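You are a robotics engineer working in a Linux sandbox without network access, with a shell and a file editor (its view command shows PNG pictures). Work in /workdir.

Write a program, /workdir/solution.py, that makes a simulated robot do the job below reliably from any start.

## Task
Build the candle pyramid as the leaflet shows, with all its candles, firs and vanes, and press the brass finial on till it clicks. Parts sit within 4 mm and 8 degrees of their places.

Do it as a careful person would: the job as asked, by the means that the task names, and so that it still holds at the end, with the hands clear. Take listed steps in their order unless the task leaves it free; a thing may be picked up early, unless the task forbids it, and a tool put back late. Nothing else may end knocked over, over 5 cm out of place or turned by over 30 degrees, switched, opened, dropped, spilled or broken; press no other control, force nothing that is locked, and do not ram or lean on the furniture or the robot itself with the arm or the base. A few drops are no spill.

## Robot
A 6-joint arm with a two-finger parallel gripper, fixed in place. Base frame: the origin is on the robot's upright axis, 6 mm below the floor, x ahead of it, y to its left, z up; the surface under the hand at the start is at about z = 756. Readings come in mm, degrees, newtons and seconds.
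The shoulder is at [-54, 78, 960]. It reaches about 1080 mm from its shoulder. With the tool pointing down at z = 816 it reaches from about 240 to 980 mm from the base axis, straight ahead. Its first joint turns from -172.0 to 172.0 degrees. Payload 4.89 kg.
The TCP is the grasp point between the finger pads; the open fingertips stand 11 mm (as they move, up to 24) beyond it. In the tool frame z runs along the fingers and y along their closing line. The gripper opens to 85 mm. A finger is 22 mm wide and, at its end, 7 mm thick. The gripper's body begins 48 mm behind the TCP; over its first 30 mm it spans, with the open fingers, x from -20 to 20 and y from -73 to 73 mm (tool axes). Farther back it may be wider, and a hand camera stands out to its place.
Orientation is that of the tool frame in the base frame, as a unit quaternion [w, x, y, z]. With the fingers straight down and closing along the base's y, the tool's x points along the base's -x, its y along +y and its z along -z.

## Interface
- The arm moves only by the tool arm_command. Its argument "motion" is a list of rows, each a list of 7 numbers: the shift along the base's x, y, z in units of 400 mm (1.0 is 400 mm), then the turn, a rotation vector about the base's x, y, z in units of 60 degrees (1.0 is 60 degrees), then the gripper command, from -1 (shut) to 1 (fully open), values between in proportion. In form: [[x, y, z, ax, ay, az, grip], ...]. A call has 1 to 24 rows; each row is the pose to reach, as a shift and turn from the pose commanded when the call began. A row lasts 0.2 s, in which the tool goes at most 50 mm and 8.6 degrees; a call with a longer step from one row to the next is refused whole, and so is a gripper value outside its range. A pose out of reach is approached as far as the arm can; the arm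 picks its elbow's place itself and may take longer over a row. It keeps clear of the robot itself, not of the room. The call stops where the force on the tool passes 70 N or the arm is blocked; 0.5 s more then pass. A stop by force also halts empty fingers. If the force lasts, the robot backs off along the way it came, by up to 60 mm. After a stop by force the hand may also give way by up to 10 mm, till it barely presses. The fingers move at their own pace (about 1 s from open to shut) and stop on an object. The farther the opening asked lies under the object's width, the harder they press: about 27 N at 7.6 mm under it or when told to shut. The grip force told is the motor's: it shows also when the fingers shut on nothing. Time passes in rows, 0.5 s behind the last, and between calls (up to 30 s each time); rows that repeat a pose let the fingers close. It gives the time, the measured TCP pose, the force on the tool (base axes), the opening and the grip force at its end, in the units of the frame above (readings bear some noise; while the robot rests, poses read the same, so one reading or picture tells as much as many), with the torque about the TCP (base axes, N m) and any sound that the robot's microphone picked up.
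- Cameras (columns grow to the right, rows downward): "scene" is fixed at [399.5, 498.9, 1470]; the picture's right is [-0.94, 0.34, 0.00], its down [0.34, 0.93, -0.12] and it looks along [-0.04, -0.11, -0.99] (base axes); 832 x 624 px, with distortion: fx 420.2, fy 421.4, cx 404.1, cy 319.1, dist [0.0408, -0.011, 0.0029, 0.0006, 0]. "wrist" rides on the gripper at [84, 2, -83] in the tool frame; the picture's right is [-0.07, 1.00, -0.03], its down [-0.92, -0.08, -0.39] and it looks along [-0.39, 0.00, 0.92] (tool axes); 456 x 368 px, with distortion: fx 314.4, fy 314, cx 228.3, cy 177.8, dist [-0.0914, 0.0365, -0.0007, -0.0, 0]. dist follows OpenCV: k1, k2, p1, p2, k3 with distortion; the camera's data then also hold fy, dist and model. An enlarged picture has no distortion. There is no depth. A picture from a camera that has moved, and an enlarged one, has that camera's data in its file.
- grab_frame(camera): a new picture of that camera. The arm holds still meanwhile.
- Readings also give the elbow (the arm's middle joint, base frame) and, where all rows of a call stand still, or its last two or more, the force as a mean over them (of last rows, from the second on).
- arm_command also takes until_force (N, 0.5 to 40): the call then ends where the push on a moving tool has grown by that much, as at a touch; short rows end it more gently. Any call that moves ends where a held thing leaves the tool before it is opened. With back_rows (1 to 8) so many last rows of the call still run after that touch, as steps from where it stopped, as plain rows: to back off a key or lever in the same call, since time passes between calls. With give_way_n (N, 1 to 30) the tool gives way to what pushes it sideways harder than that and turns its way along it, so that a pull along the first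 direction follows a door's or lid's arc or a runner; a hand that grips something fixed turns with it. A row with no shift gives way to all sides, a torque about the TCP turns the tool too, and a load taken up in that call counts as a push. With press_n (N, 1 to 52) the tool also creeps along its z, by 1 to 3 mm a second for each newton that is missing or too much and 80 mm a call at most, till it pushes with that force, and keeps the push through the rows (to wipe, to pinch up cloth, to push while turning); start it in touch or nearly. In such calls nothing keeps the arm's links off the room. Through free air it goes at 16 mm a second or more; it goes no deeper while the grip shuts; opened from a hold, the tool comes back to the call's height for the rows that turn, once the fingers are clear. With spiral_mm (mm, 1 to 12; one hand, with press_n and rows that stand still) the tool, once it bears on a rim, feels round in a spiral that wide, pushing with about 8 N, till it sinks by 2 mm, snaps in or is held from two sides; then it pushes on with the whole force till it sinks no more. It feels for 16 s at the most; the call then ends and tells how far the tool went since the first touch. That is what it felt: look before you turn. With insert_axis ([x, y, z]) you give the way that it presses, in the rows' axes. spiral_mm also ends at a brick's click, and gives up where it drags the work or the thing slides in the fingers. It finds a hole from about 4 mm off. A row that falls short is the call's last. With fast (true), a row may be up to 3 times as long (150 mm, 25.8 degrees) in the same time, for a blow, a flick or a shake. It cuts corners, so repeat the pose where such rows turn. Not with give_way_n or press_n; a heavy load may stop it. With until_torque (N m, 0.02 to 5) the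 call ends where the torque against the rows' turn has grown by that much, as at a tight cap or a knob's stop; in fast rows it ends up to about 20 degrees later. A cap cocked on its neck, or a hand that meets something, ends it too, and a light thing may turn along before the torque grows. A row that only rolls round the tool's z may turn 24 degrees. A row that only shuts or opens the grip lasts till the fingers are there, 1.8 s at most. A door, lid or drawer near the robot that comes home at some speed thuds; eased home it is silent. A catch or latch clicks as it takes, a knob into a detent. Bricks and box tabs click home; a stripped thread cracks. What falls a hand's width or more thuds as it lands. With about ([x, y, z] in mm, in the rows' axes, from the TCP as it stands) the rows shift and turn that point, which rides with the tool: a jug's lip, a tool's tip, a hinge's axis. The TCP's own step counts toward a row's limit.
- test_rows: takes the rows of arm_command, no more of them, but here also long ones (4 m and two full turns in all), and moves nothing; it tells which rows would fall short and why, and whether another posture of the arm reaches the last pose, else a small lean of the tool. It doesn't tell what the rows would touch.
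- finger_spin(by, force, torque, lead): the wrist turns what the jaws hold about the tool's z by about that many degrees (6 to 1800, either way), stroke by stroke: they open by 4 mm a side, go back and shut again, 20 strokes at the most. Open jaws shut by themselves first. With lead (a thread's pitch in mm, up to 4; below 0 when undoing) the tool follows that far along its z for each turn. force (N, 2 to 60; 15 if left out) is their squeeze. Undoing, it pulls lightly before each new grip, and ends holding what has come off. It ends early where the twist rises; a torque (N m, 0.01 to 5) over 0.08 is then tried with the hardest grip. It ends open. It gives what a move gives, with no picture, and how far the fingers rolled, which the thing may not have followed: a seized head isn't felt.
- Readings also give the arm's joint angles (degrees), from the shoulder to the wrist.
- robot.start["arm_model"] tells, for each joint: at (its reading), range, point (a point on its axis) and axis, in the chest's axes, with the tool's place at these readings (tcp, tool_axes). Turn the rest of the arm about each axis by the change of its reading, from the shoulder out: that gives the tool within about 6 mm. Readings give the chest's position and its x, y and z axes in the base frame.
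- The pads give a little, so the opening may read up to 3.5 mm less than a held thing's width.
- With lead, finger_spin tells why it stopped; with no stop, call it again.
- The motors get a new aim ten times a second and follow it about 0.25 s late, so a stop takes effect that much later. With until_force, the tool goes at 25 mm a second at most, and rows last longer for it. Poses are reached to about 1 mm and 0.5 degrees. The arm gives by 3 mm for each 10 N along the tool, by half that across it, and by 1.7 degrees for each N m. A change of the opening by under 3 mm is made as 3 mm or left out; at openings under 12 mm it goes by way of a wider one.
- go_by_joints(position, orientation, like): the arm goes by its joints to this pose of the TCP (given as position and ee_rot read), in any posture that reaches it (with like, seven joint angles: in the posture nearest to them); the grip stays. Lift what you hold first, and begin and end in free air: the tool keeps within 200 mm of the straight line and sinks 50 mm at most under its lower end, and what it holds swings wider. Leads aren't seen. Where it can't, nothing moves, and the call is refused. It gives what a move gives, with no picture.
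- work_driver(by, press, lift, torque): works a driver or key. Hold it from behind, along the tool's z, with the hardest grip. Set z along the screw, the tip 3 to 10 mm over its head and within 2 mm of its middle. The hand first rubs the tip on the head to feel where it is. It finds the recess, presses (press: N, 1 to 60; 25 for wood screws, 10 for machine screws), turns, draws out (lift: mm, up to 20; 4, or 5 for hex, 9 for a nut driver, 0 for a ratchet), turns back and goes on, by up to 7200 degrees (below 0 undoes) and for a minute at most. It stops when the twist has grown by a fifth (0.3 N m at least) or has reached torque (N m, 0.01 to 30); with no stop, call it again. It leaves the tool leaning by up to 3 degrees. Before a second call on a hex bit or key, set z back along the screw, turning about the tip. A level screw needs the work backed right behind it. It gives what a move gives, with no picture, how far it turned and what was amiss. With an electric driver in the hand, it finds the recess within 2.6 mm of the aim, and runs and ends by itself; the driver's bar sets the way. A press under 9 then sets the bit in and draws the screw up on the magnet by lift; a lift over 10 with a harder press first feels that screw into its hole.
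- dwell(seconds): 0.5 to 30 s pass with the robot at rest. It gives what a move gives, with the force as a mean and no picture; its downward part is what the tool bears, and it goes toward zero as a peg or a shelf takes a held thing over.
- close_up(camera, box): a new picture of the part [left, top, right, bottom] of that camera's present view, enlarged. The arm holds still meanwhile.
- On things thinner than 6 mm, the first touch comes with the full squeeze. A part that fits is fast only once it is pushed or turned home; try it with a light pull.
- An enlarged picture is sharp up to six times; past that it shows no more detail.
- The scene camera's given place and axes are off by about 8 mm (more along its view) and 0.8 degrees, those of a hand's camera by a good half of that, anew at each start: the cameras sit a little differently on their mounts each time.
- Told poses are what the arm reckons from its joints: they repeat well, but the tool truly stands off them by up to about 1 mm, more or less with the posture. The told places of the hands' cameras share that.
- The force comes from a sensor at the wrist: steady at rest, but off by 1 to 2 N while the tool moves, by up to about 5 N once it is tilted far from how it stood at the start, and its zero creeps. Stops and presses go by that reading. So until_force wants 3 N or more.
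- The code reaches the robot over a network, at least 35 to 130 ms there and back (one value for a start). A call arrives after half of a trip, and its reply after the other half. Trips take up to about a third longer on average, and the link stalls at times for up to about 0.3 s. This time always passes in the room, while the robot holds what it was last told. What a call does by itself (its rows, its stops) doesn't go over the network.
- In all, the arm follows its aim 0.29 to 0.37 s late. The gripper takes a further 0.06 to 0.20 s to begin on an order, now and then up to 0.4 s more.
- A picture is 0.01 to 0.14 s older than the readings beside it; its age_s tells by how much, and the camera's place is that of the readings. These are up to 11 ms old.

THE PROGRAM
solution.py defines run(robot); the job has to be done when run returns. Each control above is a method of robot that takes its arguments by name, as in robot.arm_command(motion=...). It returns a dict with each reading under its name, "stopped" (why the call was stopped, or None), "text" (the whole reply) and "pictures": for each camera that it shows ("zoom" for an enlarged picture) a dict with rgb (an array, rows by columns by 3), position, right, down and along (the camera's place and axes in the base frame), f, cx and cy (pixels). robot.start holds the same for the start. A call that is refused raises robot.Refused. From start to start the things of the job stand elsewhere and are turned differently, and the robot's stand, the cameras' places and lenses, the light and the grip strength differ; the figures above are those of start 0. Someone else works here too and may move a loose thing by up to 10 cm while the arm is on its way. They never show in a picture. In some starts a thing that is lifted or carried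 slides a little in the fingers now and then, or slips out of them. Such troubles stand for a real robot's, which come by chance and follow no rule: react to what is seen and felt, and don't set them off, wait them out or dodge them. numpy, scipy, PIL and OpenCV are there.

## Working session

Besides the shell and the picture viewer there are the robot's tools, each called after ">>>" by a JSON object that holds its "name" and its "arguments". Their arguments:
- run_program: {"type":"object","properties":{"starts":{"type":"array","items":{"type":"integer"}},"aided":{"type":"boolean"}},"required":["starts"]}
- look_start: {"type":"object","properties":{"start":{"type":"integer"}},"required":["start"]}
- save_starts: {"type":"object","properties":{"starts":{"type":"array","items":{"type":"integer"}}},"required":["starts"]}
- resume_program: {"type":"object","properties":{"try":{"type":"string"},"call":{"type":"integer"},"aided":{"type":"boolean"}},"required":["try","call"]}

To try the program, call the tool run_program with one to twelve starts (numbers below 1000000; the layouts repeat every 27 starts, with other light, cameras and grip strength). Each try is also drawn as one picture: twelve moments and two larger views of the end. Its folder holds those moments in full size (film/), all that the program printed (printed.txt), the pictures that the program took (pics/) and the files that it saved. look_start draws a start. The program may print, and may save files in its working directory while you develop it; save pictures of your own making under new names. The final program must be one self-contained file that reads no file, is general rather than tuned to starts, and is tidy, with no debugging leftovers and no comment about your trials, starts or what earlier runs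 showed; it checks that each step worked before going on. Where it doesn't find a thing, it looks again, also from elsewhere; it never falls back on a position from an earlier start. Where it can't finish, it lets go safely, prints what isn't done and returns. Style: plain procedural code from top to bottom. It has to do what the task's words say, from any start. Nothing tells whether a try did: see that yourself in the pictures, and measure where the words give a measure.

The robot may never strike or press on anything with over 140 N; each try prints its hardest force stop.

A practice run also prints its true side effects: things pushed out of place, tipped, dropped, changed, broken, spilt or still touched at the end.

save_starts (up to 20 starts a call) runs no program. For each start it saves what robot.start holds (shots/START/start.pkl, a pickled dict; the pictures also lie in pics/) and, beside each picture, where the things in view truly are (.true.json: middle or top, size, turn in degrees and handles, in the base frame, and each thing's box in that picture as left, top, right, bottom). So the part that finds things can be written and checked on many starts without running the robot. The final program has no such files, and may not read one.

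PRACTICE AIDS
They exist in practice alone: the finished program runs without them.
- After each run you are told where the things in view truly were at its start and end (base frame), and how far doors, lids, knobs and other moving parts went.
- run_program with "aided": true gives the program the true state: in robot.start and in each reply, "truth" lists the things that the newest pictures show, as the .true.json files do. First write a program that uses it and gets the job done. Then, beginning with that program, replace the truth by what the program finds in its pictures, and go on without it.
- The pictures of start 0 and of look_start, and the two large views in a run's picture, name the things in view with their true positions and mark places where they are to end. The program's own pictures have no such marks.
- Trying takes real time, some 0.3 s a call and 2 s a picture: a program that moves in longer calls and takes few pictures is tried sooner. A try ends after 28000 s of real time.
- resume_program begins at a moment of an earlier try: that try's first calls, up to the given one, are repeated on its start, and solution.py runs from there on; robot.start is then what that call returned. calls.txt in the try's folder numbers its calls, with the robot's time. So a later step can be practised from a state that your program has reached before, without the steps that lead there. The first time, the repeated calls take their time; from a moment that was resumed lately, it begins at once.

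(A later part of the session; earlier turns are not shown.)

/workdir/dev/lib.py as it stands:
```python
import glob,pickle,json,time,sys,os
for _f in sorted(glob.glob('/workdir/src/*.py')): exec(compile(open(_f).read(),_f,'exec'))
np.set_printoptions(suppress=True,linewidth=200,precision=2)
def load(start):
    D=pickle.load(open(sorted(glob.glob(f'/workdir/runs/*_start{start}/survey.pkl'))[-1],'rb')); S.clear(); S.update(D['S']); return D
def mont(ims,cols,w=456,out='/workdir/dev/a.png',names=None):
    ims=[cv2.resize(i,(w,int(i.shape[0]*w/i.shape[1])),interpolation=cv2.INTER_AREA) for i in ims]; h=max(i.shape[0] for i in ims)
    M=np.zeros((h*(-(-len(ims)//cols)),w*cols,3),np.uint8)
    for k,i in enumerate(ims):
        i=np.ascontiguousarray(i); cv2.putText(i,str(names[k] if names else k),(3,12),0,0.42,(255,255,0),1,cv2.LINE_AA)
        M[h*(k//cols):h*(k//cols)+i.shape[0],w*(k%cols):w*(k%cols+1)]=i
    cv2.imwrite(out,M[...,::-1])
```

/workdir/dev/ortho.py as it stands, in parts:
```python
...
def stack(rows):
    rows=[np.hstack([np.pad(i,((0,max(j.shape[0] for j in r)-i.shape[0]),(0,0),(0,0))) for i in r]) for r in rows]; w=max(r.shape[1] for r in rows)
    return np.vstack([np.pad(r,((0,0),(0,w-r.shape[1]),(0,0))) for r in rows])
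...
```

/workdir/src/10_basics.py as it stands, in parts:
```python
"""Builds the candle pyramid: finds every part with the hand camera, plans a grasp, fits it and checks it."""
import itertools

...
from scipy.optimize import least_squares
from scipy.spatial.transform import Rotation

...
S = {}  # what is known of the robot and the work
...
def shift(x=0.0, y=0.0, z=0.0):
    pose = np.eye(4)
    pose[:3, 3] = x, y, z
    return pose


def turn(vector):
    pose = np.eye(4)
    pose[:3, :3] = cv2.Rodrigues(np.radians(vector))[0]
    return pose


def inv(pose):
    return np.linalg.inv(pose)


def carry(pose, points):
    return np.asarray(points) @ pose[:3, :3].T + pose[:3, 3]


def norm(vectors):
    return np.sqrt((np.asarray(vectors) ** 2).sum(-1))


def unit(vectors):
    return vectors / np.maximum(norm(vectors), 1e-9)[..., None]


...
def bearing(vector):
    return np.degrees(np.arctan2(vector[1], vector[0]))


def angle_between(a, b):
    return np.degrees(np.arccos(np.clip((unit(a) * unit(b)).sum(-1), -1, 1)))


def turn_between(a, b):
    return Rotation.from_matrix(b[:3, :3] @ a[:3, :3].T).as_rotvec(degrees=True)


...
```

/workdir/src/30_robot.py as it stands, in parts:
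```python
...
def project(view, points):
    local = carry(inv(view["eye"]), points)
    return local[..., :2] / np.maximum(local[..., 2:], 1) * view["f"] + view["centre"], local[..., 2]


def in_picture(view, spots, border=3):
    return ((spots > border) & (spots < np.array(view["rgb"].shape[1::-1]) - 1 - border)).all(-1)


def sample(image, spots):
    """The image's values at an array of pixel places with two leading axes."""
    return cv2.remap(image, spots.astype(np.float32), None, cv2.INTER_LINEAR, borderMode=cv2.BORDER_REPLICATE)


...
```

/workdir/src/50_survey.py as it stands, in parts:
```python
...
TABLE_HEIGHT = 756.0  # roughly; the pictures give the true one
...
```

View /workdir/dev/a.png

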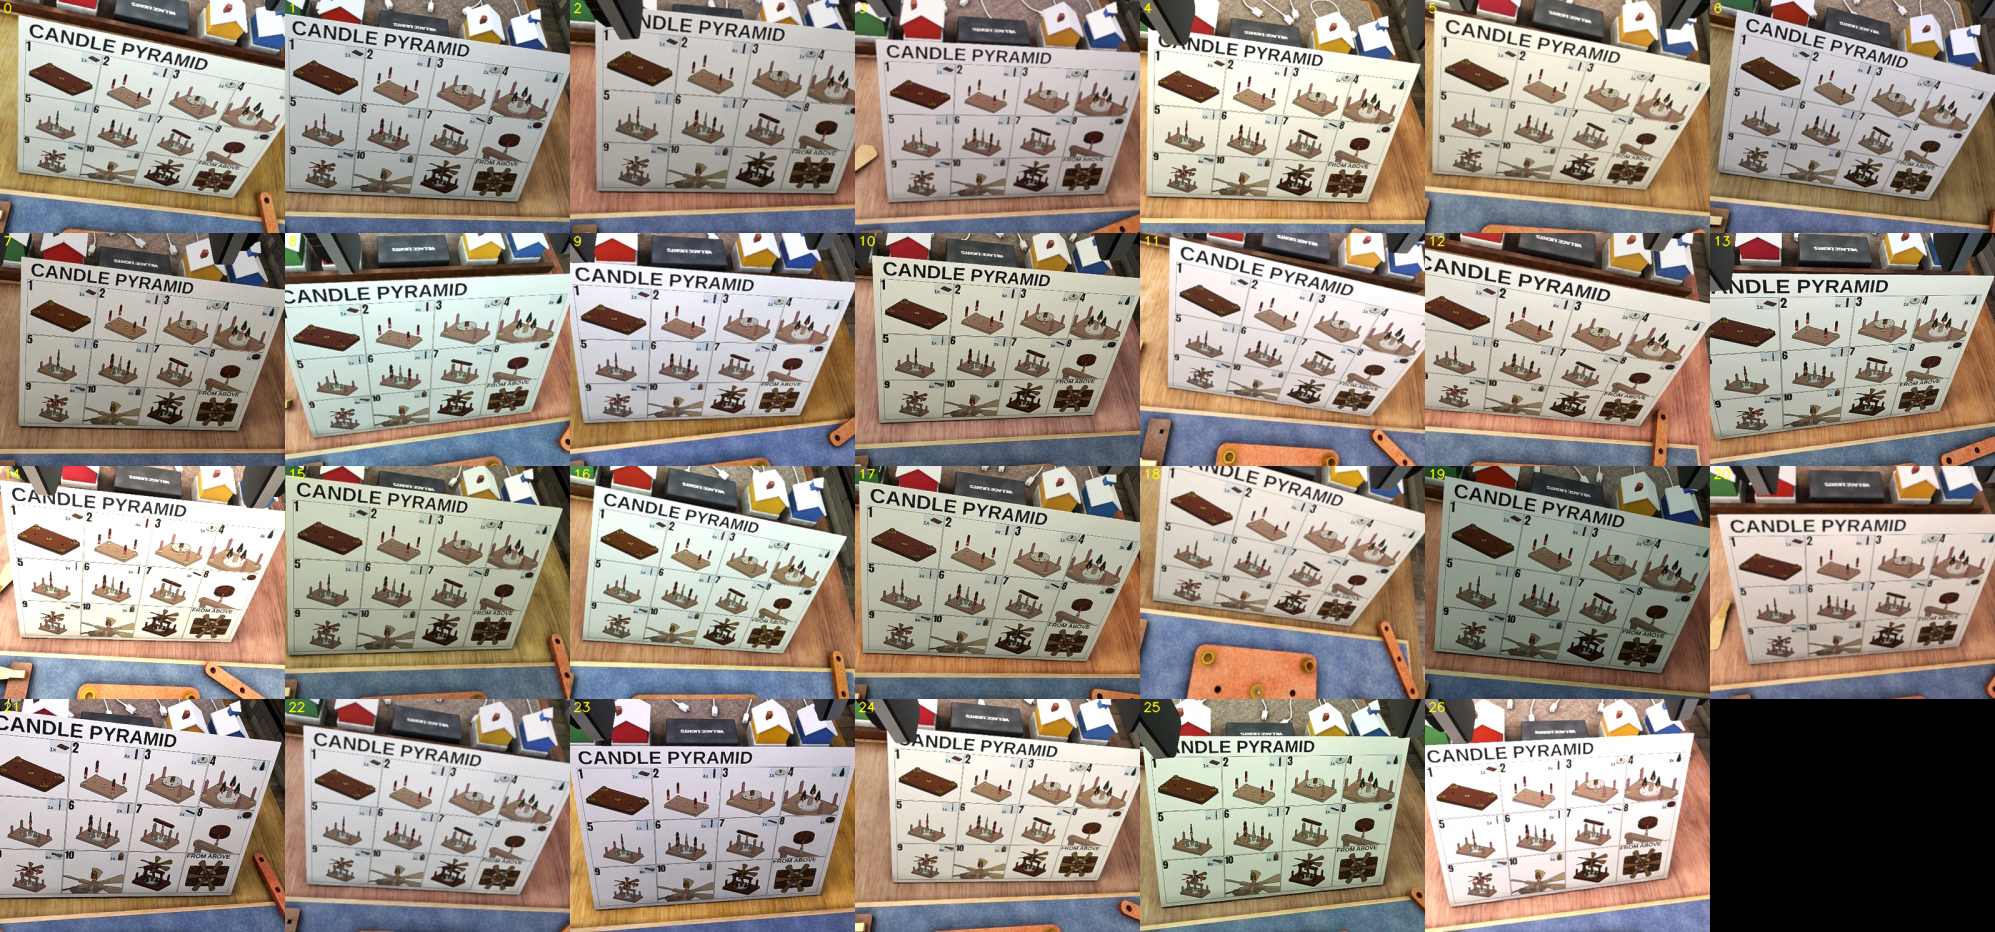

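View /workdir/dev/b.png

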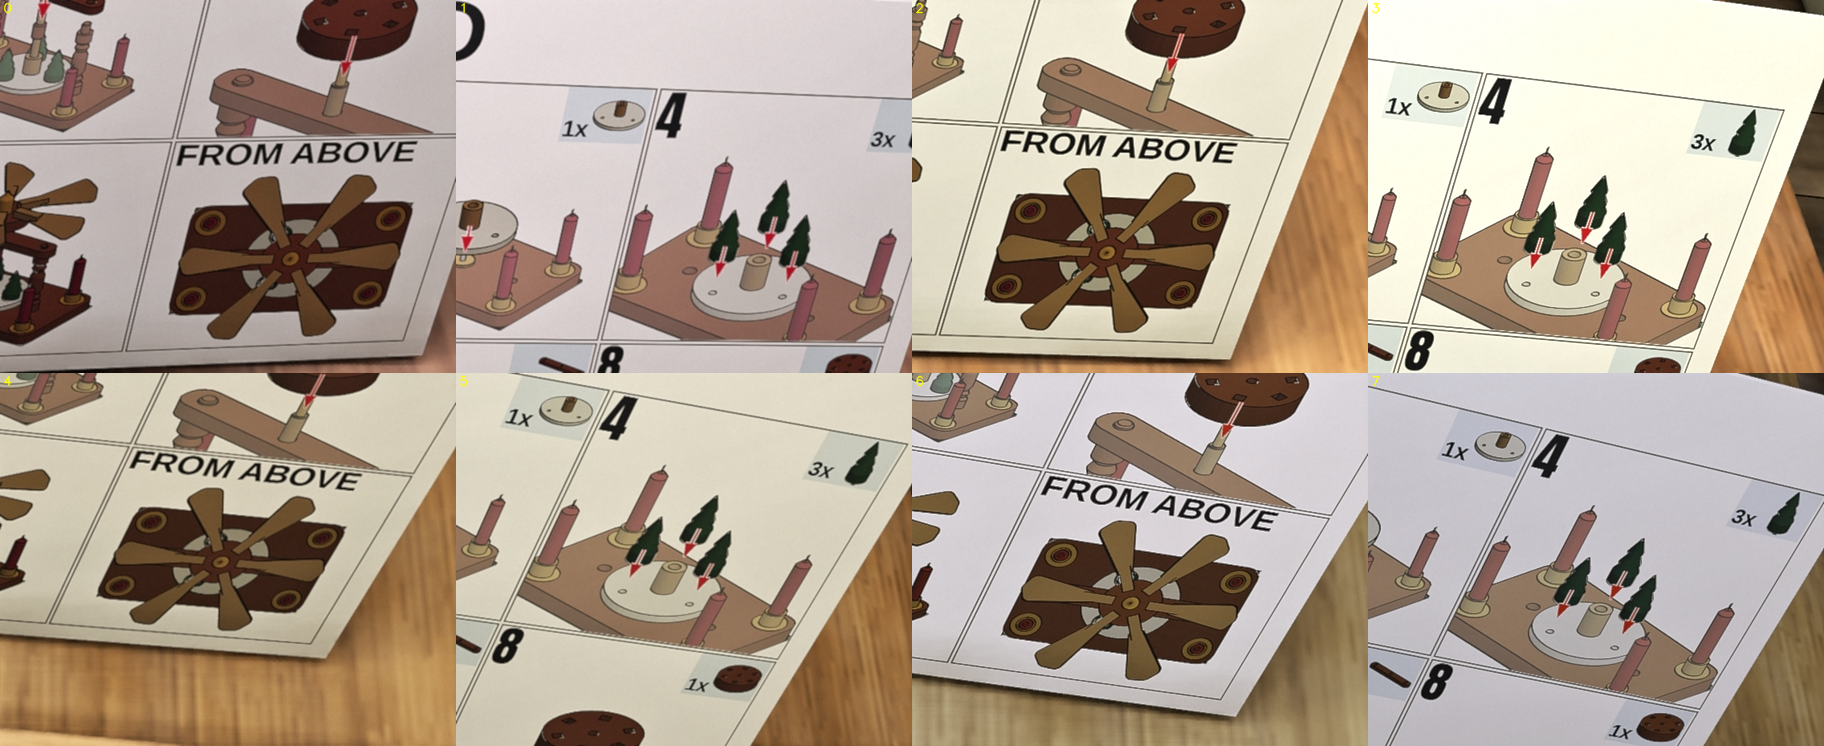

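```bash
cd /workdir
cat > src/20_shapes.py <<'EOF'
# ---------------------------------------------------------------- shapes

def circle(radius, x=0.0, y=0.0):
    angles = np.radians(np.arange(0, 360, 7.5))
    return np.c_[np.cos(angles), np.sin(angles)] * radius + [x, y]


def oblong(x0, x1, y0, y1):
    return np.array([[x0, y0], [x1, y0], [x1, y1], [x0, y1]], float)


def rounded(length, width, radius):
    corners = oblong(length / 2 - radius, radius - length / 2, width / 2 - radius, radius - width / 2)
    return np.vstack([np.roll(circle(radius, *corner), -12 * k, 0)[:13:2] for k, corner in enumerate(corners)])


def ring(outline, z):
    return np.c_[outline, np.full(len(outline), z)]


def prism(outline, bottom, top):
    """A solid is a stack of rings."""
    return np.array([ring(outline, bottom), ring(outline, top)])


def lathe(profile, x=0.0, y=0.0):
    return np.array([ring(circle(radius, x, y), z) for radius, z in profile])


def spread(starts, ends, step):
    """Points spread evenly over line segments, the segment of each and the length that it stands for."""
    counts = np.ceil(norm(ends - starts) / step).astype(int)
    which = np.repeat(np.arange(len(starts)), counts)
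    share = (np.arange(len(which)) - (counts.cumsum() - counts)[which] + 0.5) / counts[which]
    return starts[which] + (ends - starts)[which] * share[:, None], which, norm(ends - starts)[which] / counts[which]


def solid_edges(rings):
    """All edges of a solid: their ends and the normals of the two faces that meet there."""
    onward = np.roll(rings, -1, 1)
    walls = unit(np.cross((onward - rings)[:-1], np.diff(rings, axis=0)))
    lid = np.broadcast_to(unit(np.cross(rings[0], onward[0]).sum(0)), rings[:1].shape)
    faces = np.vstack([-lid, walls, lid])
    return np.vstack([np.stack([rings, onward, faces[:-1], faces[1:]], 2).reshape(-1, 4, 3),
                      np.stack([rings[:-1], rings[1:], walls, np.roll(walls, 1, 1)], 2).swapaxes(0, 1).reshape(-1, 4, 3)])


def make_shape(solids, holes=(), scale=1.0, step=1.0):
    """Edge points to fit to pictures, convex pieces that hide things, and skin points to keep clear of."""
    solids = [solid * scale for solid in solids]
    edges = [solid_edges(solid) for solid in solids]
    plain = sum(map(len, edges))
    for rim in holes:
        onward = np.roll(rim, -1, 0)
        facing_out = np.broadcast_to(unit(np.cross(rim, onward).sum(0)), rim.shape)
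        edges.append(np.stack([rim * scale, onward * scale, facing_out, facing_out], 1))
    edges = np.vstack(edges)
    points, which, lengths = spread(edges[:, 0], edges[:, 1], step)
    planes, skin = [], []
    for solid in solids:
        solid = solid[:, ::3 if solid.shape[1] == 48 and np.ptp(solid[..., 0]) < 40 else 1]
        for pair in zip(solid, solid[1:]):
            if norm(pair[0].mean(0) - pair[1].mean(0)) > 1.6:
                planes.append(np.unique(ConvexHull(np.vstack(pair)).equations.round(4), axis=0))
        closed = np.vstack([0 * solid[:1] + solid[0].mean(0), solid, 0 * solid[:1] + solid[-1].mean(0)])
        for low, high in zip(closed, closed[1:]):
            for share in np.linspace(0, 1, 2 + int(norm(high - low).max() / (2 * step))):
                hoop = low + (high - low) * share
                skin += [hoop, spread(hoop, np.roll(hoop, -1, 0), 2 * step)[0]]
    skin = np.vstack(skin)
    skin = skin[np.unique(np.floor(skin / (3 * step)), axis=0, return_index=True)[1]]
    corners = np.vstack([solid.reshape(-1, 3) for solid in solids])
    corners = corners[ConvexHull(corners).vertices]
    middle = (corners.min(0) + corners.max(0)) / 2
    return {"points": points, "lengths": lengths, "along": unit(edges[:, 1] - edges[:, 0])[which],
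            "faces": edges[which, 2:], "sharp": (angle_between(edges[:, 2], edges[:, 3]) > 35)[which],
            "rim": which >= plain, "planes": np.vstack(planes), "pieces": np.cumsum([0, *map(len, planes[:-1])]),
            "skin": skin, "corners": corners, "middle": middle, "radius": norm(corners - middle).max()}


# The kit at its full size; the base tells the size of the one on the table.
CUPS = [(94, 48), (-94, 48), (94, -48), (-94, -48)]
POSTS = [(68, 0), (-68, 0)]
FIR_SEATS = [turn(Z * angle) @ shift(35, 0, 8) for angle in (0, 120, 240)]
VANE_SEATS = [turn(Z * angle) @ shift(23, 0, 16) for angle in (0, 180, 60, 240, 120, 300)]
RACKS = {"fir rack": (3, 52, 27, 10, 3.4), "candle rack": (4, 47, 27, 14, 7.5),
         "pillar rack": (3, 60, 27, 14, 6), "vane rack": (6, 50, 36, 14, 3.4)}
PILLAR = [(4, 0), (5.5, 1.5), (5.5, 14), (9, 14), (9, 28), (6, 32), (8.4, 38), (6, 44), (9, 52)]
PROFILES = {
    "cup": [(16, 0), (16, 2), (10, 2), (10, 14)],
    "pin": [(13, 0), (13, 2), (3, 2), (3, 12), (1.5, 14)],
    "candle": [(5.5, 0), (7, 1.5), (7, 64), (2.5, 68), (0.8, 68), (0.8, 74.5)],
    "turntable": [(50, 0), (50, 8), (11, 8), (11, 34)],
    "fir": [(1.7, 0), (3, 1.3), (3, 6.4), (11.5, 6.4), (11.5, 20), (6.6, 28), (9.5, 28), (4.1, 40), (6.8, 40), (0.6, 55)],
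    "shaft": [(3.5, 0), (5, 1.5), (5, 48), (7.5, 50), (7.5, 70), (5, 72), (5, 114.6), (4, 115.6), (3, 115.6), (3, 143), (2, 144)],
    "pillar": PILLAR + [(radius, 129 - z) for radius, z in PILLAR[::-1]],
    "hub": [(32, 0), (32, 16)],
    "finial": [(9, 0), (9, 22), (4, 27), (0.6, 37)],
}
BLADE = np.array([(20.5, -7.5), (81.5, -19), (88, -15), (93.5, 0), (88, 15), (81.5, 19), (20.5, 7.5)])


def kit_solids():
    """For each kind of thing, its solids and the rims of its holes."""
    square = ring(oblong(-3.4, 3.4, -3.4, 3.4), 0)
    hub_holes = [ring(circle(3.45), 16)] + [carry(seat, square) for seat in VANE_SEATS]
    kit = {kind: ([lathe(PROFILES[kind])], []) for kind in ("candle", "fir", "shaft", "pillar")}
    kit["base"] = ([prism(rounded(230, 138, 14), -18, 0), lathe(PROFILES["pin"])]
                   + [lathe(PROFILES["cup"], *cup) for cup in CUPS],
                   [ring(circle(6, *post), 0) for post in POSTS] + [ring(circle(7.5, *cup), 14) for cup in CUPS])
    kit["turntable"] = ([lathe(PROFILES["turntable"])],
                        [ring(circle(5.45), 34)] + [carry(seat, ring(circle(3.4), 0)) for seat in FIR_SEATS])
    kit["crossbar"] = ([prism(rounded(168, 26, 12), 0, 12)], [ring(circle(6, *at), 12) for at in POSTS + [(0, 0)]])
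    kit["hub"] = ([lathe(PROFILES["hub"])], hub_holes)
    kit["vane"] = ([prism(oblong(-4.5, 30.5, -6, 6), 0, 11), prism(oblong(-3, 3, -3, 3), -12.5, 0),
                    carry(shift(z=5.5) @ turn(X * 35), prism(BLADE, -1.5, 1.5))], [])
    kit["finial"] = ([lathe(PROFILES["finial"])], [ring(circle(3.3), 0)[::-1]])
    for kind, (count, pitch, width, height, bore) in RACKS.items():
        kit[kind] = ([prism(rounded(pitch * (count - 1) + 30, width, 4), 0, height)],
                     [ring(circle(bore, pitch * (k - (count - 1) / 2)), height) for k in range(count)])
    return kit


def fingertip(width):
    """How far the fingertips stand beyond the TCP at this opening."""
    return np.sqrt(57.15 ** 2 - (width / 2 - 6) ** 2) - 33.15


def finger_boxes(width):
    """Pad, its support and the links of the finger on the tool's +y side, each as its low and its high corner."""
    y, z = width / 2, fingertip(width)
    return np.array([[(-11, y, z - 37.5), (11, y + 7, z)], [(-7.5, y + 7, z - 40), (7.5, y + 13.5, z - 6.5)],
                     [(-14, y + 1, z - 60), (14, y + 25, z - 37)], [(-19, y + 1, -95), (19, y + 42, z - 43)]])


@functools.cache
def hand_shape(width):
    boxes = [prism(oblong(low[0] - 1, high[0] + 1, low[1] - 0.6, high[1] + 1), low[2], high[2] + 1)
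             for low, high in finger_boxes(width)]
    return make_shape(boxes + [carry(turn(Z * 180), box) for box in boxes], step=20)


def new_thing(kind, pose):
    return {"kind": kind, "pose": pose, "shape": S["shapes"][kind], "built": False}


def middle_of(thing):
    return carry(thing["pose"], thing["shape"]["middle"])


def corners_of(thing):
    return carry(thing["pose"], thing["shape"]["corners"])


def others(*left_out):
    return [thing for thing in S["things"] if all(thing is not one for one in left_out)]


def depth_in(thing, points):
    """How deep the points lie inside the thing; outside it this is negative."""
    shape = thing["shape"]
    heights = carry(inv(thing["pose"]), points) @ shape["planes"][:, :3].T + shape["planes"][:, 3]
    return -np.maximum.reduceat(heights, shape["pieces"], 1).min(1)


EOF
cat > src/40_fit.py <<'EOF'
# ---------------------------------------------------------------- fitting shapes to pictures

def hidden(view, points, things):
    """Which of the points the things or the fingers hide from the camera."""
    eye = view["eye"][:3, 3]
    covered = np.zeros(len(points), bool)
    sights = unit(points - eye)
    for thing in [*things, {"pose": view["tool"], "shape": hand_shape(round(view["width"] * 2) / 2)}]:
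        shape, offset = thing["shape"], middle_of(thing) - eye
        near = ~covered & (offset @ offset - (sights @ offset) ** 2 < shape["radius"] ** 2)
        if near.any():
            planes = (shape["planes"] @ inv(thing["pose"])).astype(np.float32)
            here = points[near].astype(np.float32) @ planes[:, :3].T + (planes[:, 3] + np.float32(0.15))
            rise = (eye - points[near]).astype(np.float32) @ planes[:, :3].T
            crossing = -here / np.where(rise == 0, np.float32(1e-9), rise)
            enters = np.maximum.reduceat(np.where(rise < 0, crossing, 0), shape["pieces"], 1)
            leaves = np.minimum.reduceat(np.where(rise >= 0, crossing, 1), shape["pieces"], 1)
            covered[near] = (enters < leaves).any(1)
    return covered


def visible_edges(view, thing, around, most=260):
    """Indices of the thing's edge points that show in the picture, and how surely each shows."""
    shape = thing["shape"]
    to_eye = carry(inv(thing["pose"]), view["eye"][:3, 3]) - shape["points"]
    front = np.einsum("ijk,ik->ij", shape["faces"], to_eye) > 0
    outline = front[:, 0] != front[:, 1]
    chosen = np.flatnonzero(outline | front[:, 0] & (shape["sharp"] | shape["rim"]))
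    spots, depth = project(view, carry(thing["pose"], shape["points"][chosen]))
    seen = in_picture(view, spots) & (depth > 20)
    chosen, depth = chosen[seen], depth[seen]
    pixels = shape["lengths"][chosen] * norm(np.cross(shape["along"][chosen], unit(to_eye[chosen]))) * view["f"] / depth
    chosen = chosen[np.diff(np.floor(np.r_[0, pixels.cumsum()] / max(2.0, pixels.sum() / most))) > 0]
    chosen = chosen[~hidden(view, carry(thing["pose"], shape["points"][chosen]), [thing, *around])]
    return chosen, np.where(outline | shape["rim"], 1.0, 0.5)[chosen]


def slopes(view):
    """The picture as brightness and two colour differences, and its slopes to the right and downward."""
    if "slopes" not in view:
        mix = np.float32([[0.33, 0.34, 0.33], [0.9, -0.9, 0], [0.4, 0.4, -0.8]])
        image = cv2.GaussianBlur(view["rgb"].astype(np.float32) @ mix.T, (0, 0), 0.6 if view["f"] < 600 else 1.0)
        view["slopes"] = image, cv2.Sobel(image, -1, 1, 0) / 8, cv2.Sobel(image, -1, 0, 1) / 8
    return view["slopes"]


def find_edges(view, points, along, reach):
    """For each edge point, the clearest picture edges beside it: their offsets (mm) along a normal and their clarity."""
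    image, right, down = slopes(view)
    spots, depth = project(view, points)
    normal = unit(np.cross(points - view["eye"][:3, 3], along))
    across = (normal @ view["eye"][:3, :3])[:, :2]
    pixel = depth * norm(across) / view["f"]
    across = unit(across).astype(np.float32)[:, None]
    span = int(np.clip(reach / np.median(pixel), 3, 70)) + 1
    steps = np.arange(-span, span + 1)
    places = spots[:, None] + steps[:, None] * across
    gx, gy = sample(right, places), sample(down, places)
    slope = norm(gx * across[..., :1] + gy * across[..., 1:])
    sideways = norm(gy * across[..., :1] - gx * across[..., 1:])
    before, at, after = slope[:, :-2], slope[:, 1:-1], slope[:, 2:]
    strength = np.maximum(at - 1.5 * sideways[:, 1:-1], 0) * (at > before) * (at >= after)
    strength /= 1.5 + 0.03 * sample(image, places[:, span - 3:span + 4:2])[..., 0].mean(1, keepdims=True)
    offsets = (steps[1:-1] + np.clip((after - before) / 2 / np.maximum(2 * at - before - after, 1e-6), -1, 1))
    best = np.argsort(-strength, 1)[:, :5]
    strength = np.take_along_axis(strength, best, 1)
    return normal, np.take_along_axis(offsets, best, 1) * pixel[:, None], strength ** 2 / (1 + strength ** 2), pixel


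def gather_edges(thing, views, edges, reach):
    rows = []
    for view, (chosen, trust) in zip(views, edges):
        if len(chosen) > 5:
            points = carry(thing["pose"], thing["shape"]["points"][chosen])
            along = thing["shape"]["along"][chosen] @ thing["pose"][:3, :3].T
            rows.append((points, trust / max(1, len(chosen) / 60), *find_edges(view, points, along, reach)))
    return [np.concatenate(column) for column in zip(*rows)]


def fit(thing, views, slack=(5, 5, 5, 8, 8, 8), reach=3.0, frame=None, around=(), growth=0.0):
    """A copy of the thing, moved so that its edges lie on those in the pictures.

    slack says how far it may be off along and about the axes of the frame; growth does so for its size.
    The copy's "support" is the share of its visible edges that were found.
    """
    frame = shift(*middle_of(thing)) if frame is None else frame
    stiffness = 1 / np.maximum(np.r_[slack[:3], np.radians(slack[3:]), growth], 1e-6) ** 2
    start, found, change = thing["pose"], dict(thing, support=0.0, shown=0.0), np.zeros(7)
    reaches = [r for r in reach / 1.7 ** np.arange(6) if r > 0.6] + [0.5, 0.5]
    for stage, tolerance in enumerate(reaches):
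        if stage % 2 == 0:
            edges = [visible_edges(view, found, around) for view in views]
        columns = gather_edges(found, views, edges, 1.6 * tolerance)
        if not columns:
            return dict(thing, support=0.0, shown=0.0)
        points, trust, normal, offsets, clarity, pixel = columns
        local, normal = carry(inv(frame), points) - change[:3], normal @ frame[:3, :3]
        jacobian = np.c_[normal, np.cross(local, normal), (local * normal).sum(1)]
        width, step, rows = np.hypot(0.6 * tolerance, 0.7 * pixel)[:, None], np.zeros(7), np.arange(len(points))
        for _ in range(4):
            merit = clarity / (1 + ((offsets - (jacobian @ step)[:, None]) / width) ** 2 / 2) ** 2
            best = merit.argmax(1)
            weight = trust * merit[rows, best] / (0.3 ** 2 + (0.7 * pixel) ** 2)
            step = np.linalg.solve(jacobian.T * weight @ jacobian + np.diag(stiffness),
                                   jacobian.T * weight @ offsets[rows, best] - stiffness * change)
        change += step
        moved = shift(*change[:3]) @ turn(np.degrees(change[3:6])) @ np.diag([*[1 + change[6]] * 3, 1])
        found.update(pose=frame @ moved @ inv(frame) @ start, shown=trust.sum(),
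                     support=trust @ merit[rows, best] / trust.sum())
    return found


def calibrate(views):
    """Finds how the hand camera truly sits from points that several pictures share, and returns those points."""
    sift = cv2.SIFT_create(1500, contrastThreshold=0.01, enable_precise_upscale=True)
    rays, marks = [], []
    for view in views:
        keys, descriptions = sift.detectAndCompute(cv2.cvtColor(view["rgb"], cv2.COLOR_RGB2GRAY), None)
        rays.append(ring((np.reshape([key.pt for key in keys], (-1, 2)) - view["centre"]) / view["f"], 1))
        marks.append(descriptions)
    pairs, sights = [], []
    for i, j in itertools.combinations([k for k in range(len(views)) if len(rays[k]) > 10], 2):
        matches = [a for a, b in cv2.BFMatcher().knnMatch(marks[i], marks[j], k=2) if a.distance < 0.7 * b.distance]
        for match in sorted(matches, key=lambda m: m.distance)[:200]:
            pairs.append((i, j))
            sights.append((rays[i][match.queryIdx], rays[j][match.trainIdx]))
    pairs, sights, tools = np.array(pairs), unit(np.array(sights)), np.array([view["tool"] for view in views])

    def mount(change):
        return S["told mount"] @ shift(*change[:3]) @ turn(change[3:] / 6)

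    def meet(change):
        eyes = (tools @ mount(change))[pairs]
        a, b = np.einsum("npij,npj->pni", eyes[..., :3, :3], sights)
        gap, normal = eyes[:, 1, :3, 3] - eyes[:, 0, :3, 3], np.cross(a, b)
        miss = 400 * (normal * gap).sum(1) / np.maximum(np.hypot(norm(np.cross(gap, a)), norm(np.cross(gap, b))), 1)
        distance = (np.cross(gap, b) * normal).sum(1) / np.maximum(norm(normal), 1e-6) ** 2
        return miss, eyes[:, 0, :3, 3] + a * distance[:, None], norm(normal)

    change = np.zeros(6)
    for limit, spread_px in ((20, 3), (4, 0.7), (1.2, 0.3)):
        miss, points, parallax = meet(change)
        good = (abs(miss) < limit) & (abs(points[:, 2] - TABLE_HEIGHT - 80) < 140) & (parallax > 0.15)
        pairs, sights = pairs[good], sights[good]
        change = least_squares(lambda c: np.r_[meet(c)[0], c / 30], change, loss="cauchy", f_scale=spread_px).x
    S["mount"] = mount(change)
    for view in views:
        view["eye"] = view["tool"] @ S["mount"]
    return meet(change)[1]


EOF
sed -i 's/^import itertools/import functools\nimport itertools/; s/^from scipy.spatial.transform/from scipy.spatial import ConvexHull\nfrom scipy.spatial.transform/' src/10_basics.py
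cat >> dev/lib.py <<'EOF'
def loadc(start):
    """calibrated survey"""
    D=pickle.load(open(f'/workdir/cache/c{start}.pkl','rb')); S.clear(); S.update(D['S']); return D
def pmap(f,xs):
    import multiprocessing as mp
    cv2.setNumThreads(1)
    with mp.Pool(2) as p: return p.map(f,xs,1)
def overlay(view,things,around=(),k=2,crop=None):
    im=cv2.resize(view['rgb'],None,fx=k,fy=k,interpolation=cv2.INTER_CUBIC)
    for t in things:
        ch,tr=visible_edges(view,t,[a for a in around if a is not t],500)
        for p,w in zip(project(view,carry(t['pose'],t['shape']['points'][ch]))[0],tr):
            cv2.circle(im,tuple((((p+.5)*k-.5)*16).astype(int).tolist()),12,(0,255,0) if w==1 else (0,255,255),-1,cv2.LINE_AA,4)
    if crop is not None:
        p=project(view,corners_of(crop))[0]*k; c=(p.min(0)+p.max(0))/2; r=int(np.ptp(p,axis=0).max()*.6+8*k)
        im=cv2.getRectSubPix(im,(2*r,2*r),tuple(np.clip(c,0,np.array(im.shape[1::-1])-1).tolist()))
    return im
EOF
mkdir -p cache; cat > dev/t_cal.py <<'EOF'
exec(open('/workdir/dev/lib.py').read())
def one(s):
    D=load(s); t=time.time(); P=calibrate(D['V']+D['B']); D['P']=P; D['S']=dict(S)
    pickle.dump(D,open(f'cache/c{s}.pkl','wb'))
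    d=inv(S['told mount'])@S['mount']; L=carry(inv(D['mat']),P); L[:,2]=P[:,2]
    m=np.maximum(abs(L[:,0])-335,abs(L[:,1])-155); b=np.maximum(abs(L[:,0]-12)-110,abs(L[:,1]-42)-65)
    zs=[np.median(L[k,2]) for k in ((m>15)&(L[:,1]<150),(m<-25)&(b>20),b<-15)]
    return f"{s} {d[:3,3]} {turn_between(np.eye(4),d)} n={len(P)} mat {zs[1]:.1f} table {zs[0]-zs[1]:.1f} base {zs[2]-zs[1]:.1f} t={time.time()-t:.0f}"
print('\n'.join(pmap(one,range(108,135))))
EOF
export OMP_NUM_THREADS=1 OPENBLAS_NUM_THREADS=1; python3 dev/t_cal.py
```

```text
108 [ 2.89 -1.26 -4.08] [-0.42  0.09  0.05] n=2006 mat 770.9 table -15.1 base 9.8 t=7
109 [ -0.2   -1.56 -14.4 ] [ 0.19 -0.13  0.41] n=4699 mat 760.1 table -17.5 base 7.5 t=7
110 [ 7.17  1.3  -9.12] [ 0.53 -0.01  0.29] n=2171 mat 768.9 table -15.8 base 9.1 t=7
111 [0.16 0.3  0.62] [ 0.16  0.54 -0.2 ] n=3514 mat 769.9 table -15.2 base 9.9 t=7
112 [-3.91  5.55 -0.68] [-0.29 -0.2  -0.26] n=3609 mat 763.3 table -14.6 base 10.5 t=7
113 [-4.97  2.27 -8.41] [-0.27  0.23  0.15] n=2922 mat 772.5 table -19.5 base 5.9 t=7
114 [ 0.83  2.58 -0.77] [0.15 0.36 0.07] n=3053 mat 747.8 table -7.9 base 16.0 t=7
115 [-0.77  1.59 -5.19] [-0.09 -0.01  0.11] n=1418 mat 771.3 table -15.1 base 9.2 t=7
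116 [ 1.7   0.56 -4.68] [-0.19  0.07 -0.48] n=2813 mat 763.4 table -9.9 base 14.8 t=7
117 [1.83 2.24 5.23] [-0.05  0.12  0.39] n=1683 mat 759.2 table -13.6 base 11.6 t=7
118 [-0.7   0.65  3.84] [ 0.3  -0.51  0.26] n=3910 mat 755.9 table -8.9 base 16.4 t=7
119 [ 2.21  0.11 -4.09] [0.37 0.02 0.13] n=3132 mat 754.7 table -14.5 base 10.4 t=7
120 [-3.18  0.68  7.23] [-0.12 -0.37 -0.12] n=2445 mat 759.8 table -9.0 base 15.2 t=7
121 [4.38 0.43 0.99] [-0.22  0.22  0.18] n=2713 mat 767.1 table -8.9 base 15.7 t=7
122 [-0.09 -0.78 -5.75] [ 0.19 -0.02 -0.44] n=1532 mat 762.7 table -11.9 base 12.3 t=7
123 [ 1.11 -2.72  4.49] [ 0.47  0.1  -0.1 ] n=1994 mat 761.2 table -14.8 base 10.5 t=7
124 [ 1.36 -2.76 -7.92] [ 0.27 -0.61 -0.15] n=3725 mat 761.4 table -15.3 base 9.8 t=7
125 [ 5.1  -5.26  1.04] [-0.05  0.07  0.04] n=4399 mat 760.5 table -20.4 base 5.0 t=7
126 [2.59 4.44 1.91] [ 0.16 -0.16 -0.52] n=2393 mat 763.1 table -15.1 base 5.0 t=7
127 [ 1.3  -1.43  4.09] [-0.03  0.31 -0.22] n=2359 mat 767.0 table -7.6 base 16.5 t=7
128 [ 4.29 -3.39  4.09] [-0.45 -0.5   0.18] n=1794 mat 765.1 table -13.3 base 10.6 t=7
129 [-0.68  1.81  1.32] [-0.07  0.01 -0.17] n=3028 mat 771.5 table -18.9 base 6.7 t=7
130 [ 1.02 -0.45 -4.64] [ 0.14  0.49 -0.01] n=2415 mat 756.8 table -14.5 base 9.2 t=7
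131 [-1.13  2.75 -3.59] [-0.12  0.5   0.11] n=2213 mat 755.9 table -8.2 base 16.8 t=7
132 [ 0.08 -0.72 -0.94] [-0.2   0.13  0.37] n=2343 mat 774.6 table -18.1 base 7.0 t=7
133 [-1.37  1.31 -2.4 ] [ 0.02  0.66 -0.24] n=2942 mat 761.3 table -9.9 base 15.1 t=7
134 [ 1.06  1.24 -7.69] [-0.24 -0.12  0.02] n=2119 mat 760.5 table -2.3 base 15.7 t=7
```

```bash
cd /workdir && cat > src/45_search.py <<'EOF'
# ---------------------------------------------------------------- searching pictures for things

CELL = 2.5
LEVELS = np.r_[-8:44:4, 44:165:8]  # heights over the mat at which the pictures are laid on one another


def chroma(rgb):
    logs = np.log(rgb + np.float32(6))
    return logs[..., [0, 2]] - logs[..., 1:2]


def likeness(rgb, colour):
    """How well pixels match one of the kit's colours, from 0 to 1."""
    pale, deep, tolerance = map(np.float32, COLOURS[colour])
    offset = chroma(rgb) - S["cast"] - pale
    share = np.clip(offset @ (deep - pale) / ((deep - pale) @ (deep - pale)), 0, 1)
    return 1 / (1 + (norm(offset - share[..., None] * (deep - pale)) / tolerance) ** 4)


def clues(view):
    """Per pixel: whether it is free of the fingers, its edges by their doubled compass angle, and its colour matches."""
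    if "clues" not in view:
        image, gx, gy = slopes(view)
        cos2, sin2 = (gx * gx - gy * gy).sum(-1), 2 * (gx * gy).sum(-1)
        angle, slope = np.arctan2(sin2, cos2) / 2, np.hypot(cos2, sin2) ** 0.5
        across = np.stack([np.cos(angle), np.sin(angle)], -1)
        spots = np.stack(np.indices(angle.shape)[::-1], -1)
        crest = (slope >= sample(slope, spots + across)) & (slope >= sample(slope, spots - across))
        strength = (slope * crest / (2.5 + 0.04 * cv2.blur(image[..., 0], (5, 5)))) ** 3
        normal = np.dstack([across, -((spots - view["centre"]) * across).sum(-1) / view["f"]])
        normal = normal @ (inv(S["ground"]) @ view["eye"])[:3, :3].T
        compass = 2 * np.arctan2(normal[..., 1], normal[..., 0])
        blur = 1.6 * view["f"] / 330
        edges = np.dstack([np.cos(compass), np.sin(compass)]) * (strength / (1 + strength))[..., None]
        free = np.ones(angle.shape, np.uint8)
        for (low, high), side in itertools.product(finger_boxes(view["width"]), (1, -1)):
            corners = np.array(list(itertools.product(*zip(low - 1.5, high + 1.5)))) * [1, side, 1]
            cv2.fillConvexPoly(free, cv2.convexHull(project(view, carry(view["tool"], corners))[0].astype(np.int32)), 0)
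        layers = [free, cv2.GaussianBlur(edges, (0, 0), blur) * 2.3 * blur, *(likeness(view["rgb"], c) for c in COLOURS)]
        view["clues"] = (np.dstack(layers) * free[..., None]).astype(np.float32)
    return view["clues"]


def stack_clues(views, low, high, levels=LEVELS):
    """The mean of all pictures' clues for each level and each cell of a patch of the ground."""
    size = np.ceil((np.array(high) - low) / CELL).astype(int)
    total = np.zeros((len(levels), size[1], size[0], 3 + len(COLOURS)), np.float32)
    for view in views:
        lens = np.array([[view["f"], 0, view["centre"][0]], [0, view["f"], view["centre"][1]], [0, 0, 1]])
        for layer, z in zip(total, levels):
            to_picture = lens @ (inv(view["eye"]) @ S["ground"] @ shift(*low, z))[:3, [0, 1, 3]] * [CELL, CELL, 1]
            layer += cv2.warpPerspective(clues(view), to_picture, size, flags=cv2.INTER_LINEAR | cv2.WARP_INVERSE_MAP)
        del view["clues"]
    total /= total[..., :1] + np.float32(0.2)
    cells = np.stack(np.indices(size[::-1])[::-1], -1) * CELL + low
    return {"maps": np.ascontiguousarray(np.moveaxis(total, -1, 0)), "levels": np.array(levels), "cells": cells}


def correlate(stack, channel, points, weights):
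    """For each cell, the weighted sum of one clue at the points, were their origin in that cell."""
    maps = stack["maps"][channel]
    rows, columns = maps.shape[1:]
    total = np.zeros((rows, columns), np.float32)
    levels = abs(points[:, 2:] - stack["levels"]).argmin(1)
    for (x, y), k, weight in zip(np.round(points[:, :2] / CELL).astype(int), levels, np.float32(weights)):
        total[max(0, -y):rows - max(0, y), max(0, -x):columns - max(0, x)] += (
            maps[k, max(0, y):rows + min(0, y), max(0, x):columns + min(0, x)] * weight)
    return total


def scan(stack, kind, rests, allowed, count, yaws):
    """The likeliest poses of a kind of thing that rests in one of the given ways in the allowed cells."""
    shape = S["shapes"][kind]
    best, which, poses = np.zeros(allowed.shape, np.float32), np.zeros(allowed.shape, int), []
    skin = shape["skin"][np.linspace(0, len(shape["skin"]) - 1, 29).astype(int)]
    for rest in rests:
        upward = shape["faces"] @ rest[2, :3] > 0.05
        chosen = np.flatnonzero((upward[:, 0] != upward[:, 1]) | upward[:, 0] & (shape["sharp"] | shape["rim"]))
        lengths = (shape["lengths"] * (1 + shape["rim"]))[chosen].cumsum()
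        chosen = chosen[np.searchsorted(lengths, np.arange(0.5, 47) / 47 * lengths[-1])]
        for yaw in yaws if kind not in ROUND or rest[2, 2] < 0.99 else [0]:
            pose = turn(Z * yaw) @ shift(*-carry(rest, shape["middle"])[:2]) @ rest
            points = carry(pose, shape["points"][chosen])
            compass = 2 * np.radians(bearing(pose[:3, :3] @ shape["along"][chosen].T) + 90)
            edges = correlate(stack, 1, points, np.cos(compass) / 47) + correlate(stack, 2, points, np.sin(compass) / 47)
            colour = correlate(stack, 3 + list(COLOURS).index(PAINT[kind]), carry(pose, skin), np.full(29, 1 / 29))
            score = (edges + 0.1) * (colour + 0.1)
            which[score > best] = len(poses)
            best = np.maximum(best, score)
            poses.append(pose)
    best *= allowed
    peaks = sorted(zip(*np.nonzero((best == cv2.dilate(best, np.ones((7, 7)))) & (best > 0.04))), key=lambda at: -best[at])
    return [(best[at], S["ground"] @ shift(*stack["cells"][at]) @ poses[which[at]]) for at in peaks[:count]]


EOF
python3 - <<'EOF'
p='src/20_shapes.py'; s=open(p).read()
s=s.replace('''

def kit_solids''','''ROUND = ("candle", "fir", "shaft", "pillar", "finial")
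# Colours as log(red / green) and log(blue / green): the palest and the deepest shade, and the tolerance.
COLOURS = {"red": ((0.9, 0.1), (2.2, 0.6), 0.2), "green": ((-0.4, -0.3), (-0.9, -0.5), 0.2),
           "white": ((0, 0), (0.03, -0.05), 0.1), "orange": ((0.35, -0.35), (0.9, -0.9), 0.15),
           "pale": ((0.1, -0.3), (0.35, -0.8), 0.15), "brass": ((0.2, -0.8), (0.5, -2), 0.2),
           "brown": ((0.25, -0.15), (0.6, -0.4), 0.15), "blue": ((-0.05, 0.1), (-0.3, 0.5), 0.15)}
PAINT = {"candle": "red", "fir": "green", "turntable": "white", "shaft": "pale", "vane": "pale", "finial": "brass",
         **dict.fromkeys(("base", "pillar", "crossbar", "hub"), "orange"), **dict.fromkeys(RACKS, "brown"), "mat": "blue"}


def kit_solids''')
open(p,'w').write(s)
EOF
cat >> dev/lib.py <<'EOF'
def shapes(scale): S['shapes']={k:make_shape(*v,scale) for k,v in kit_solids().items()}; S['scale']=scale
EOF
cat > dev/t_base.py <<'EOF'
exec(open('/workdir/dev/lib.py').read())
def one(s):
    D=loadc(s); t=time.time(); shapes(0.96); t1=time.time()-t
    L=carry(inv(D['mat']),D['P']); z=np.median(L[np.maximum(abs(L[:,0]-12)-95,abs(L[:,1]-42)-50)<0,2])
    S['ground']=D['mat']@shift(z=z-17); S['cast']=np.float32([0,0])
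    st=stack_clues(D['V'],(-160,-90),(180,170),[17])
    sc,pose=scan(st,'base',[shift(z=17)],np.ones(st['cells'].shape[:2],bool),1,range(-12,13,2))[0]
    t2=time.time()
    b=fit(new_thing('base',pose),D['V']+D['B'],(9,9,9,2,2,5),6,frame=pose,growth=0.05)
    k=norm(b['pose'][:3,0]); b['pose'][:3,:3]/=k
    D['base']=b['pose']; D['scale']=k*.96
    for v in D['V']+D['B']: v.pop('slopes',None)
    pickle.dump(D,open(f'cache/c{s}.pkl','wb'))
    return f"{s} {sc:.2f} sup {b['support']:.2f} scale {k*.96:.4f} {b['pose'][:3,3]} dz {b['pose'][2,3]-pose[2,3]:.2f} tilt {np.degrees(b['pose'][:2,2])} yaw {bearing(b['pose'][:3,0]):.1f} t {t1:.1f} {time.time()-t2:.1f}"
print('\n'.join(pmap(one,range(108,135))))
EOF
export OMP_NUM_THREADS=1 OPENBLAS_NUM_THREADS=1; python3 dev/t_base.py
```

```text
108 0.40 sup 0.59 scale 0.9391 [558.04 445.12 780.68] dz -0.07 tilt [ 0.01 -0.09] yaw -12.6 t 0.2 0.2
109 0.39 sup 0.59 scale 0.9429 [484.35 616.86 767.38] dz -0.21 tilt [-0.04  0.03] yaw -6.9 t 0.2 0.2
110 0.39 sup 0.57 scale 0.9396 [534.05 627.3  777.9 ] dz -0.11 tilt [0.06 0.01] yaw -4.5 t 0.1 0.2
111 0.43 sup 0.52 scale 0.9609 [419.27 647.42 779.68] dz -0.09 tilt [0.1  0.05] yaw -3.8 t 0.1 0.2
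112 0.34 sup 0.59 scale 0.9473 [565.85 572.04 773.61] dz -0.15 tilt [0.04 0.  ] yaw -8.8 t 0.2 0.2
113 0.37 sup 0.54 scale 0.9841 [560.43 490.96 778.38] dz -0.08 tilt [ 0.03 -0.01] yaw -9.0 t 0.2 0.2
114 0.33 sup 0.59 scale 0.9234 [503.85 626.2  763.69] dz -0.13 tilt [0.09 0.05] yaw 2.0 t 0.1 0.2
115 0.30 sup 0.60 scale 0.9407 [406.37 663.36 780.6 ] dz 0.12 tilt [0.08 0.11] yaw -0.9 t 0.1 0.2
116 0.35 sup 0.60 scale 0.9375 [562.93 403.81 778.12] dz -0.08 tilt [0.01 0.04] yaw -13.7 t 0.1 0.2
117 0.44 sup 0.61 scale 0.9604 [349.44 639.17 770.64] dz -0.08 tilt [0.02 0.13] yaw 11.4 t 0.1 0.2
118 0.42 sup 0.61 scale 0.9474 [511.41 601.16 772.26] dz -0.10 tilt [-0.    0.08] yaw -3.2 t 0.1 0.2
119 0.43 sup 0.56 scale 0.9729 [465.73 526.19 765.16] dz 0.03 tilt [0.09 0.03] yaw -0.9 t 0.1 0.2
120 0.40 sup 0.58 scale 0.9259 [326.77 566.49 774.85] dz -0.09 tilt [ 0.1  -0.02] yaw 6.4 t 0.1 0.2
121 0.37 sup 0.62 scale 0.9250 [616.07 384.06 782.57] dz -0.20 tilt [0.05 0.07] yaw -14.6 t 0.1 0.2
122 0.32 sup 0.58 scale 0.9265 [527.61 471.14 774.71] dz -0.28 tilt [0.05 0.1 ] yaw -14.3 t 0.1 0.2
123 0.43 sup 0.62 scale 0.9558 [524.18 624.53 771.58] dz -0.12 tilt [0.05 0.04] yaw -5.6 t 0.1 0.2
124 0.32 sup 0.59 scale 0.9891 [623.04 496.19 771.09] dz -0.09 tilt [0.01 0.06] yaw -14.2 t 0.1 0.2
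125 0.46 sup 0.61 scale 0.9650 [306.52 673.01 765.47] dz -0.10 tilt [-0.02 -0.05] yaw 8.5 t 0.2 0.2
126 0.31 sup 0.53 scale 0.9948 [645.54 450.05 768.65] dz 0.52 tilt [-0.03 -0.28] yaw -14.5 t 0.1 0.2
127 0.30 sup 0.61 scale 0.9353 [241.59 714.01 783.33] dz -0.10 tilt [0.04 0.09] yaw 12.0 t 0.2 0.2
128 0.37 sup 0.52 scale 0.9287 [512.38 459.99 775.42] dz -0.20 tilt [0.05 0.05] yaw -11.3 t 0.1 0.2
129 0.39 sup 0.61 scale 0.9430 [305.42 737.5  778.14] dz -0.08 tilt [0.1  0.08] yaw 6.9 t 0.1 0.2
130 0.41 sup 0.52 scale 0.9733 [353.71 662.84 765.9 ] dz -0.09 tilt [0.05 0.02] yaw 8.0 t 0.2 0.2
131 0.40 sup 0.61 scale 0.9359 [351.9  635.09 772.52] dz -0.23 tilt [ 0.05 -0.01] yaw 2.0 t 0.1 0.2
132 0.44 sup 0.60 scale 0.9706 [640.08 454.64 781.64] dz 0.04 tilt [0.04 0.1 ] yaw -12.8 t 0.2 0.2
133 0.35 sup 0.62 scale 0.9440 [477.71 680.15 776.16] dz -0.24 tilt [-0.    0.09] yaw -1.8 t 0.2 0.2
134 0.39 sup 0.57 scale 0.9367 [502.73 554.75 776.36] dz 0.22 tilt [0.11 0.06] yaw -12.0 t 0.2 0.2
```

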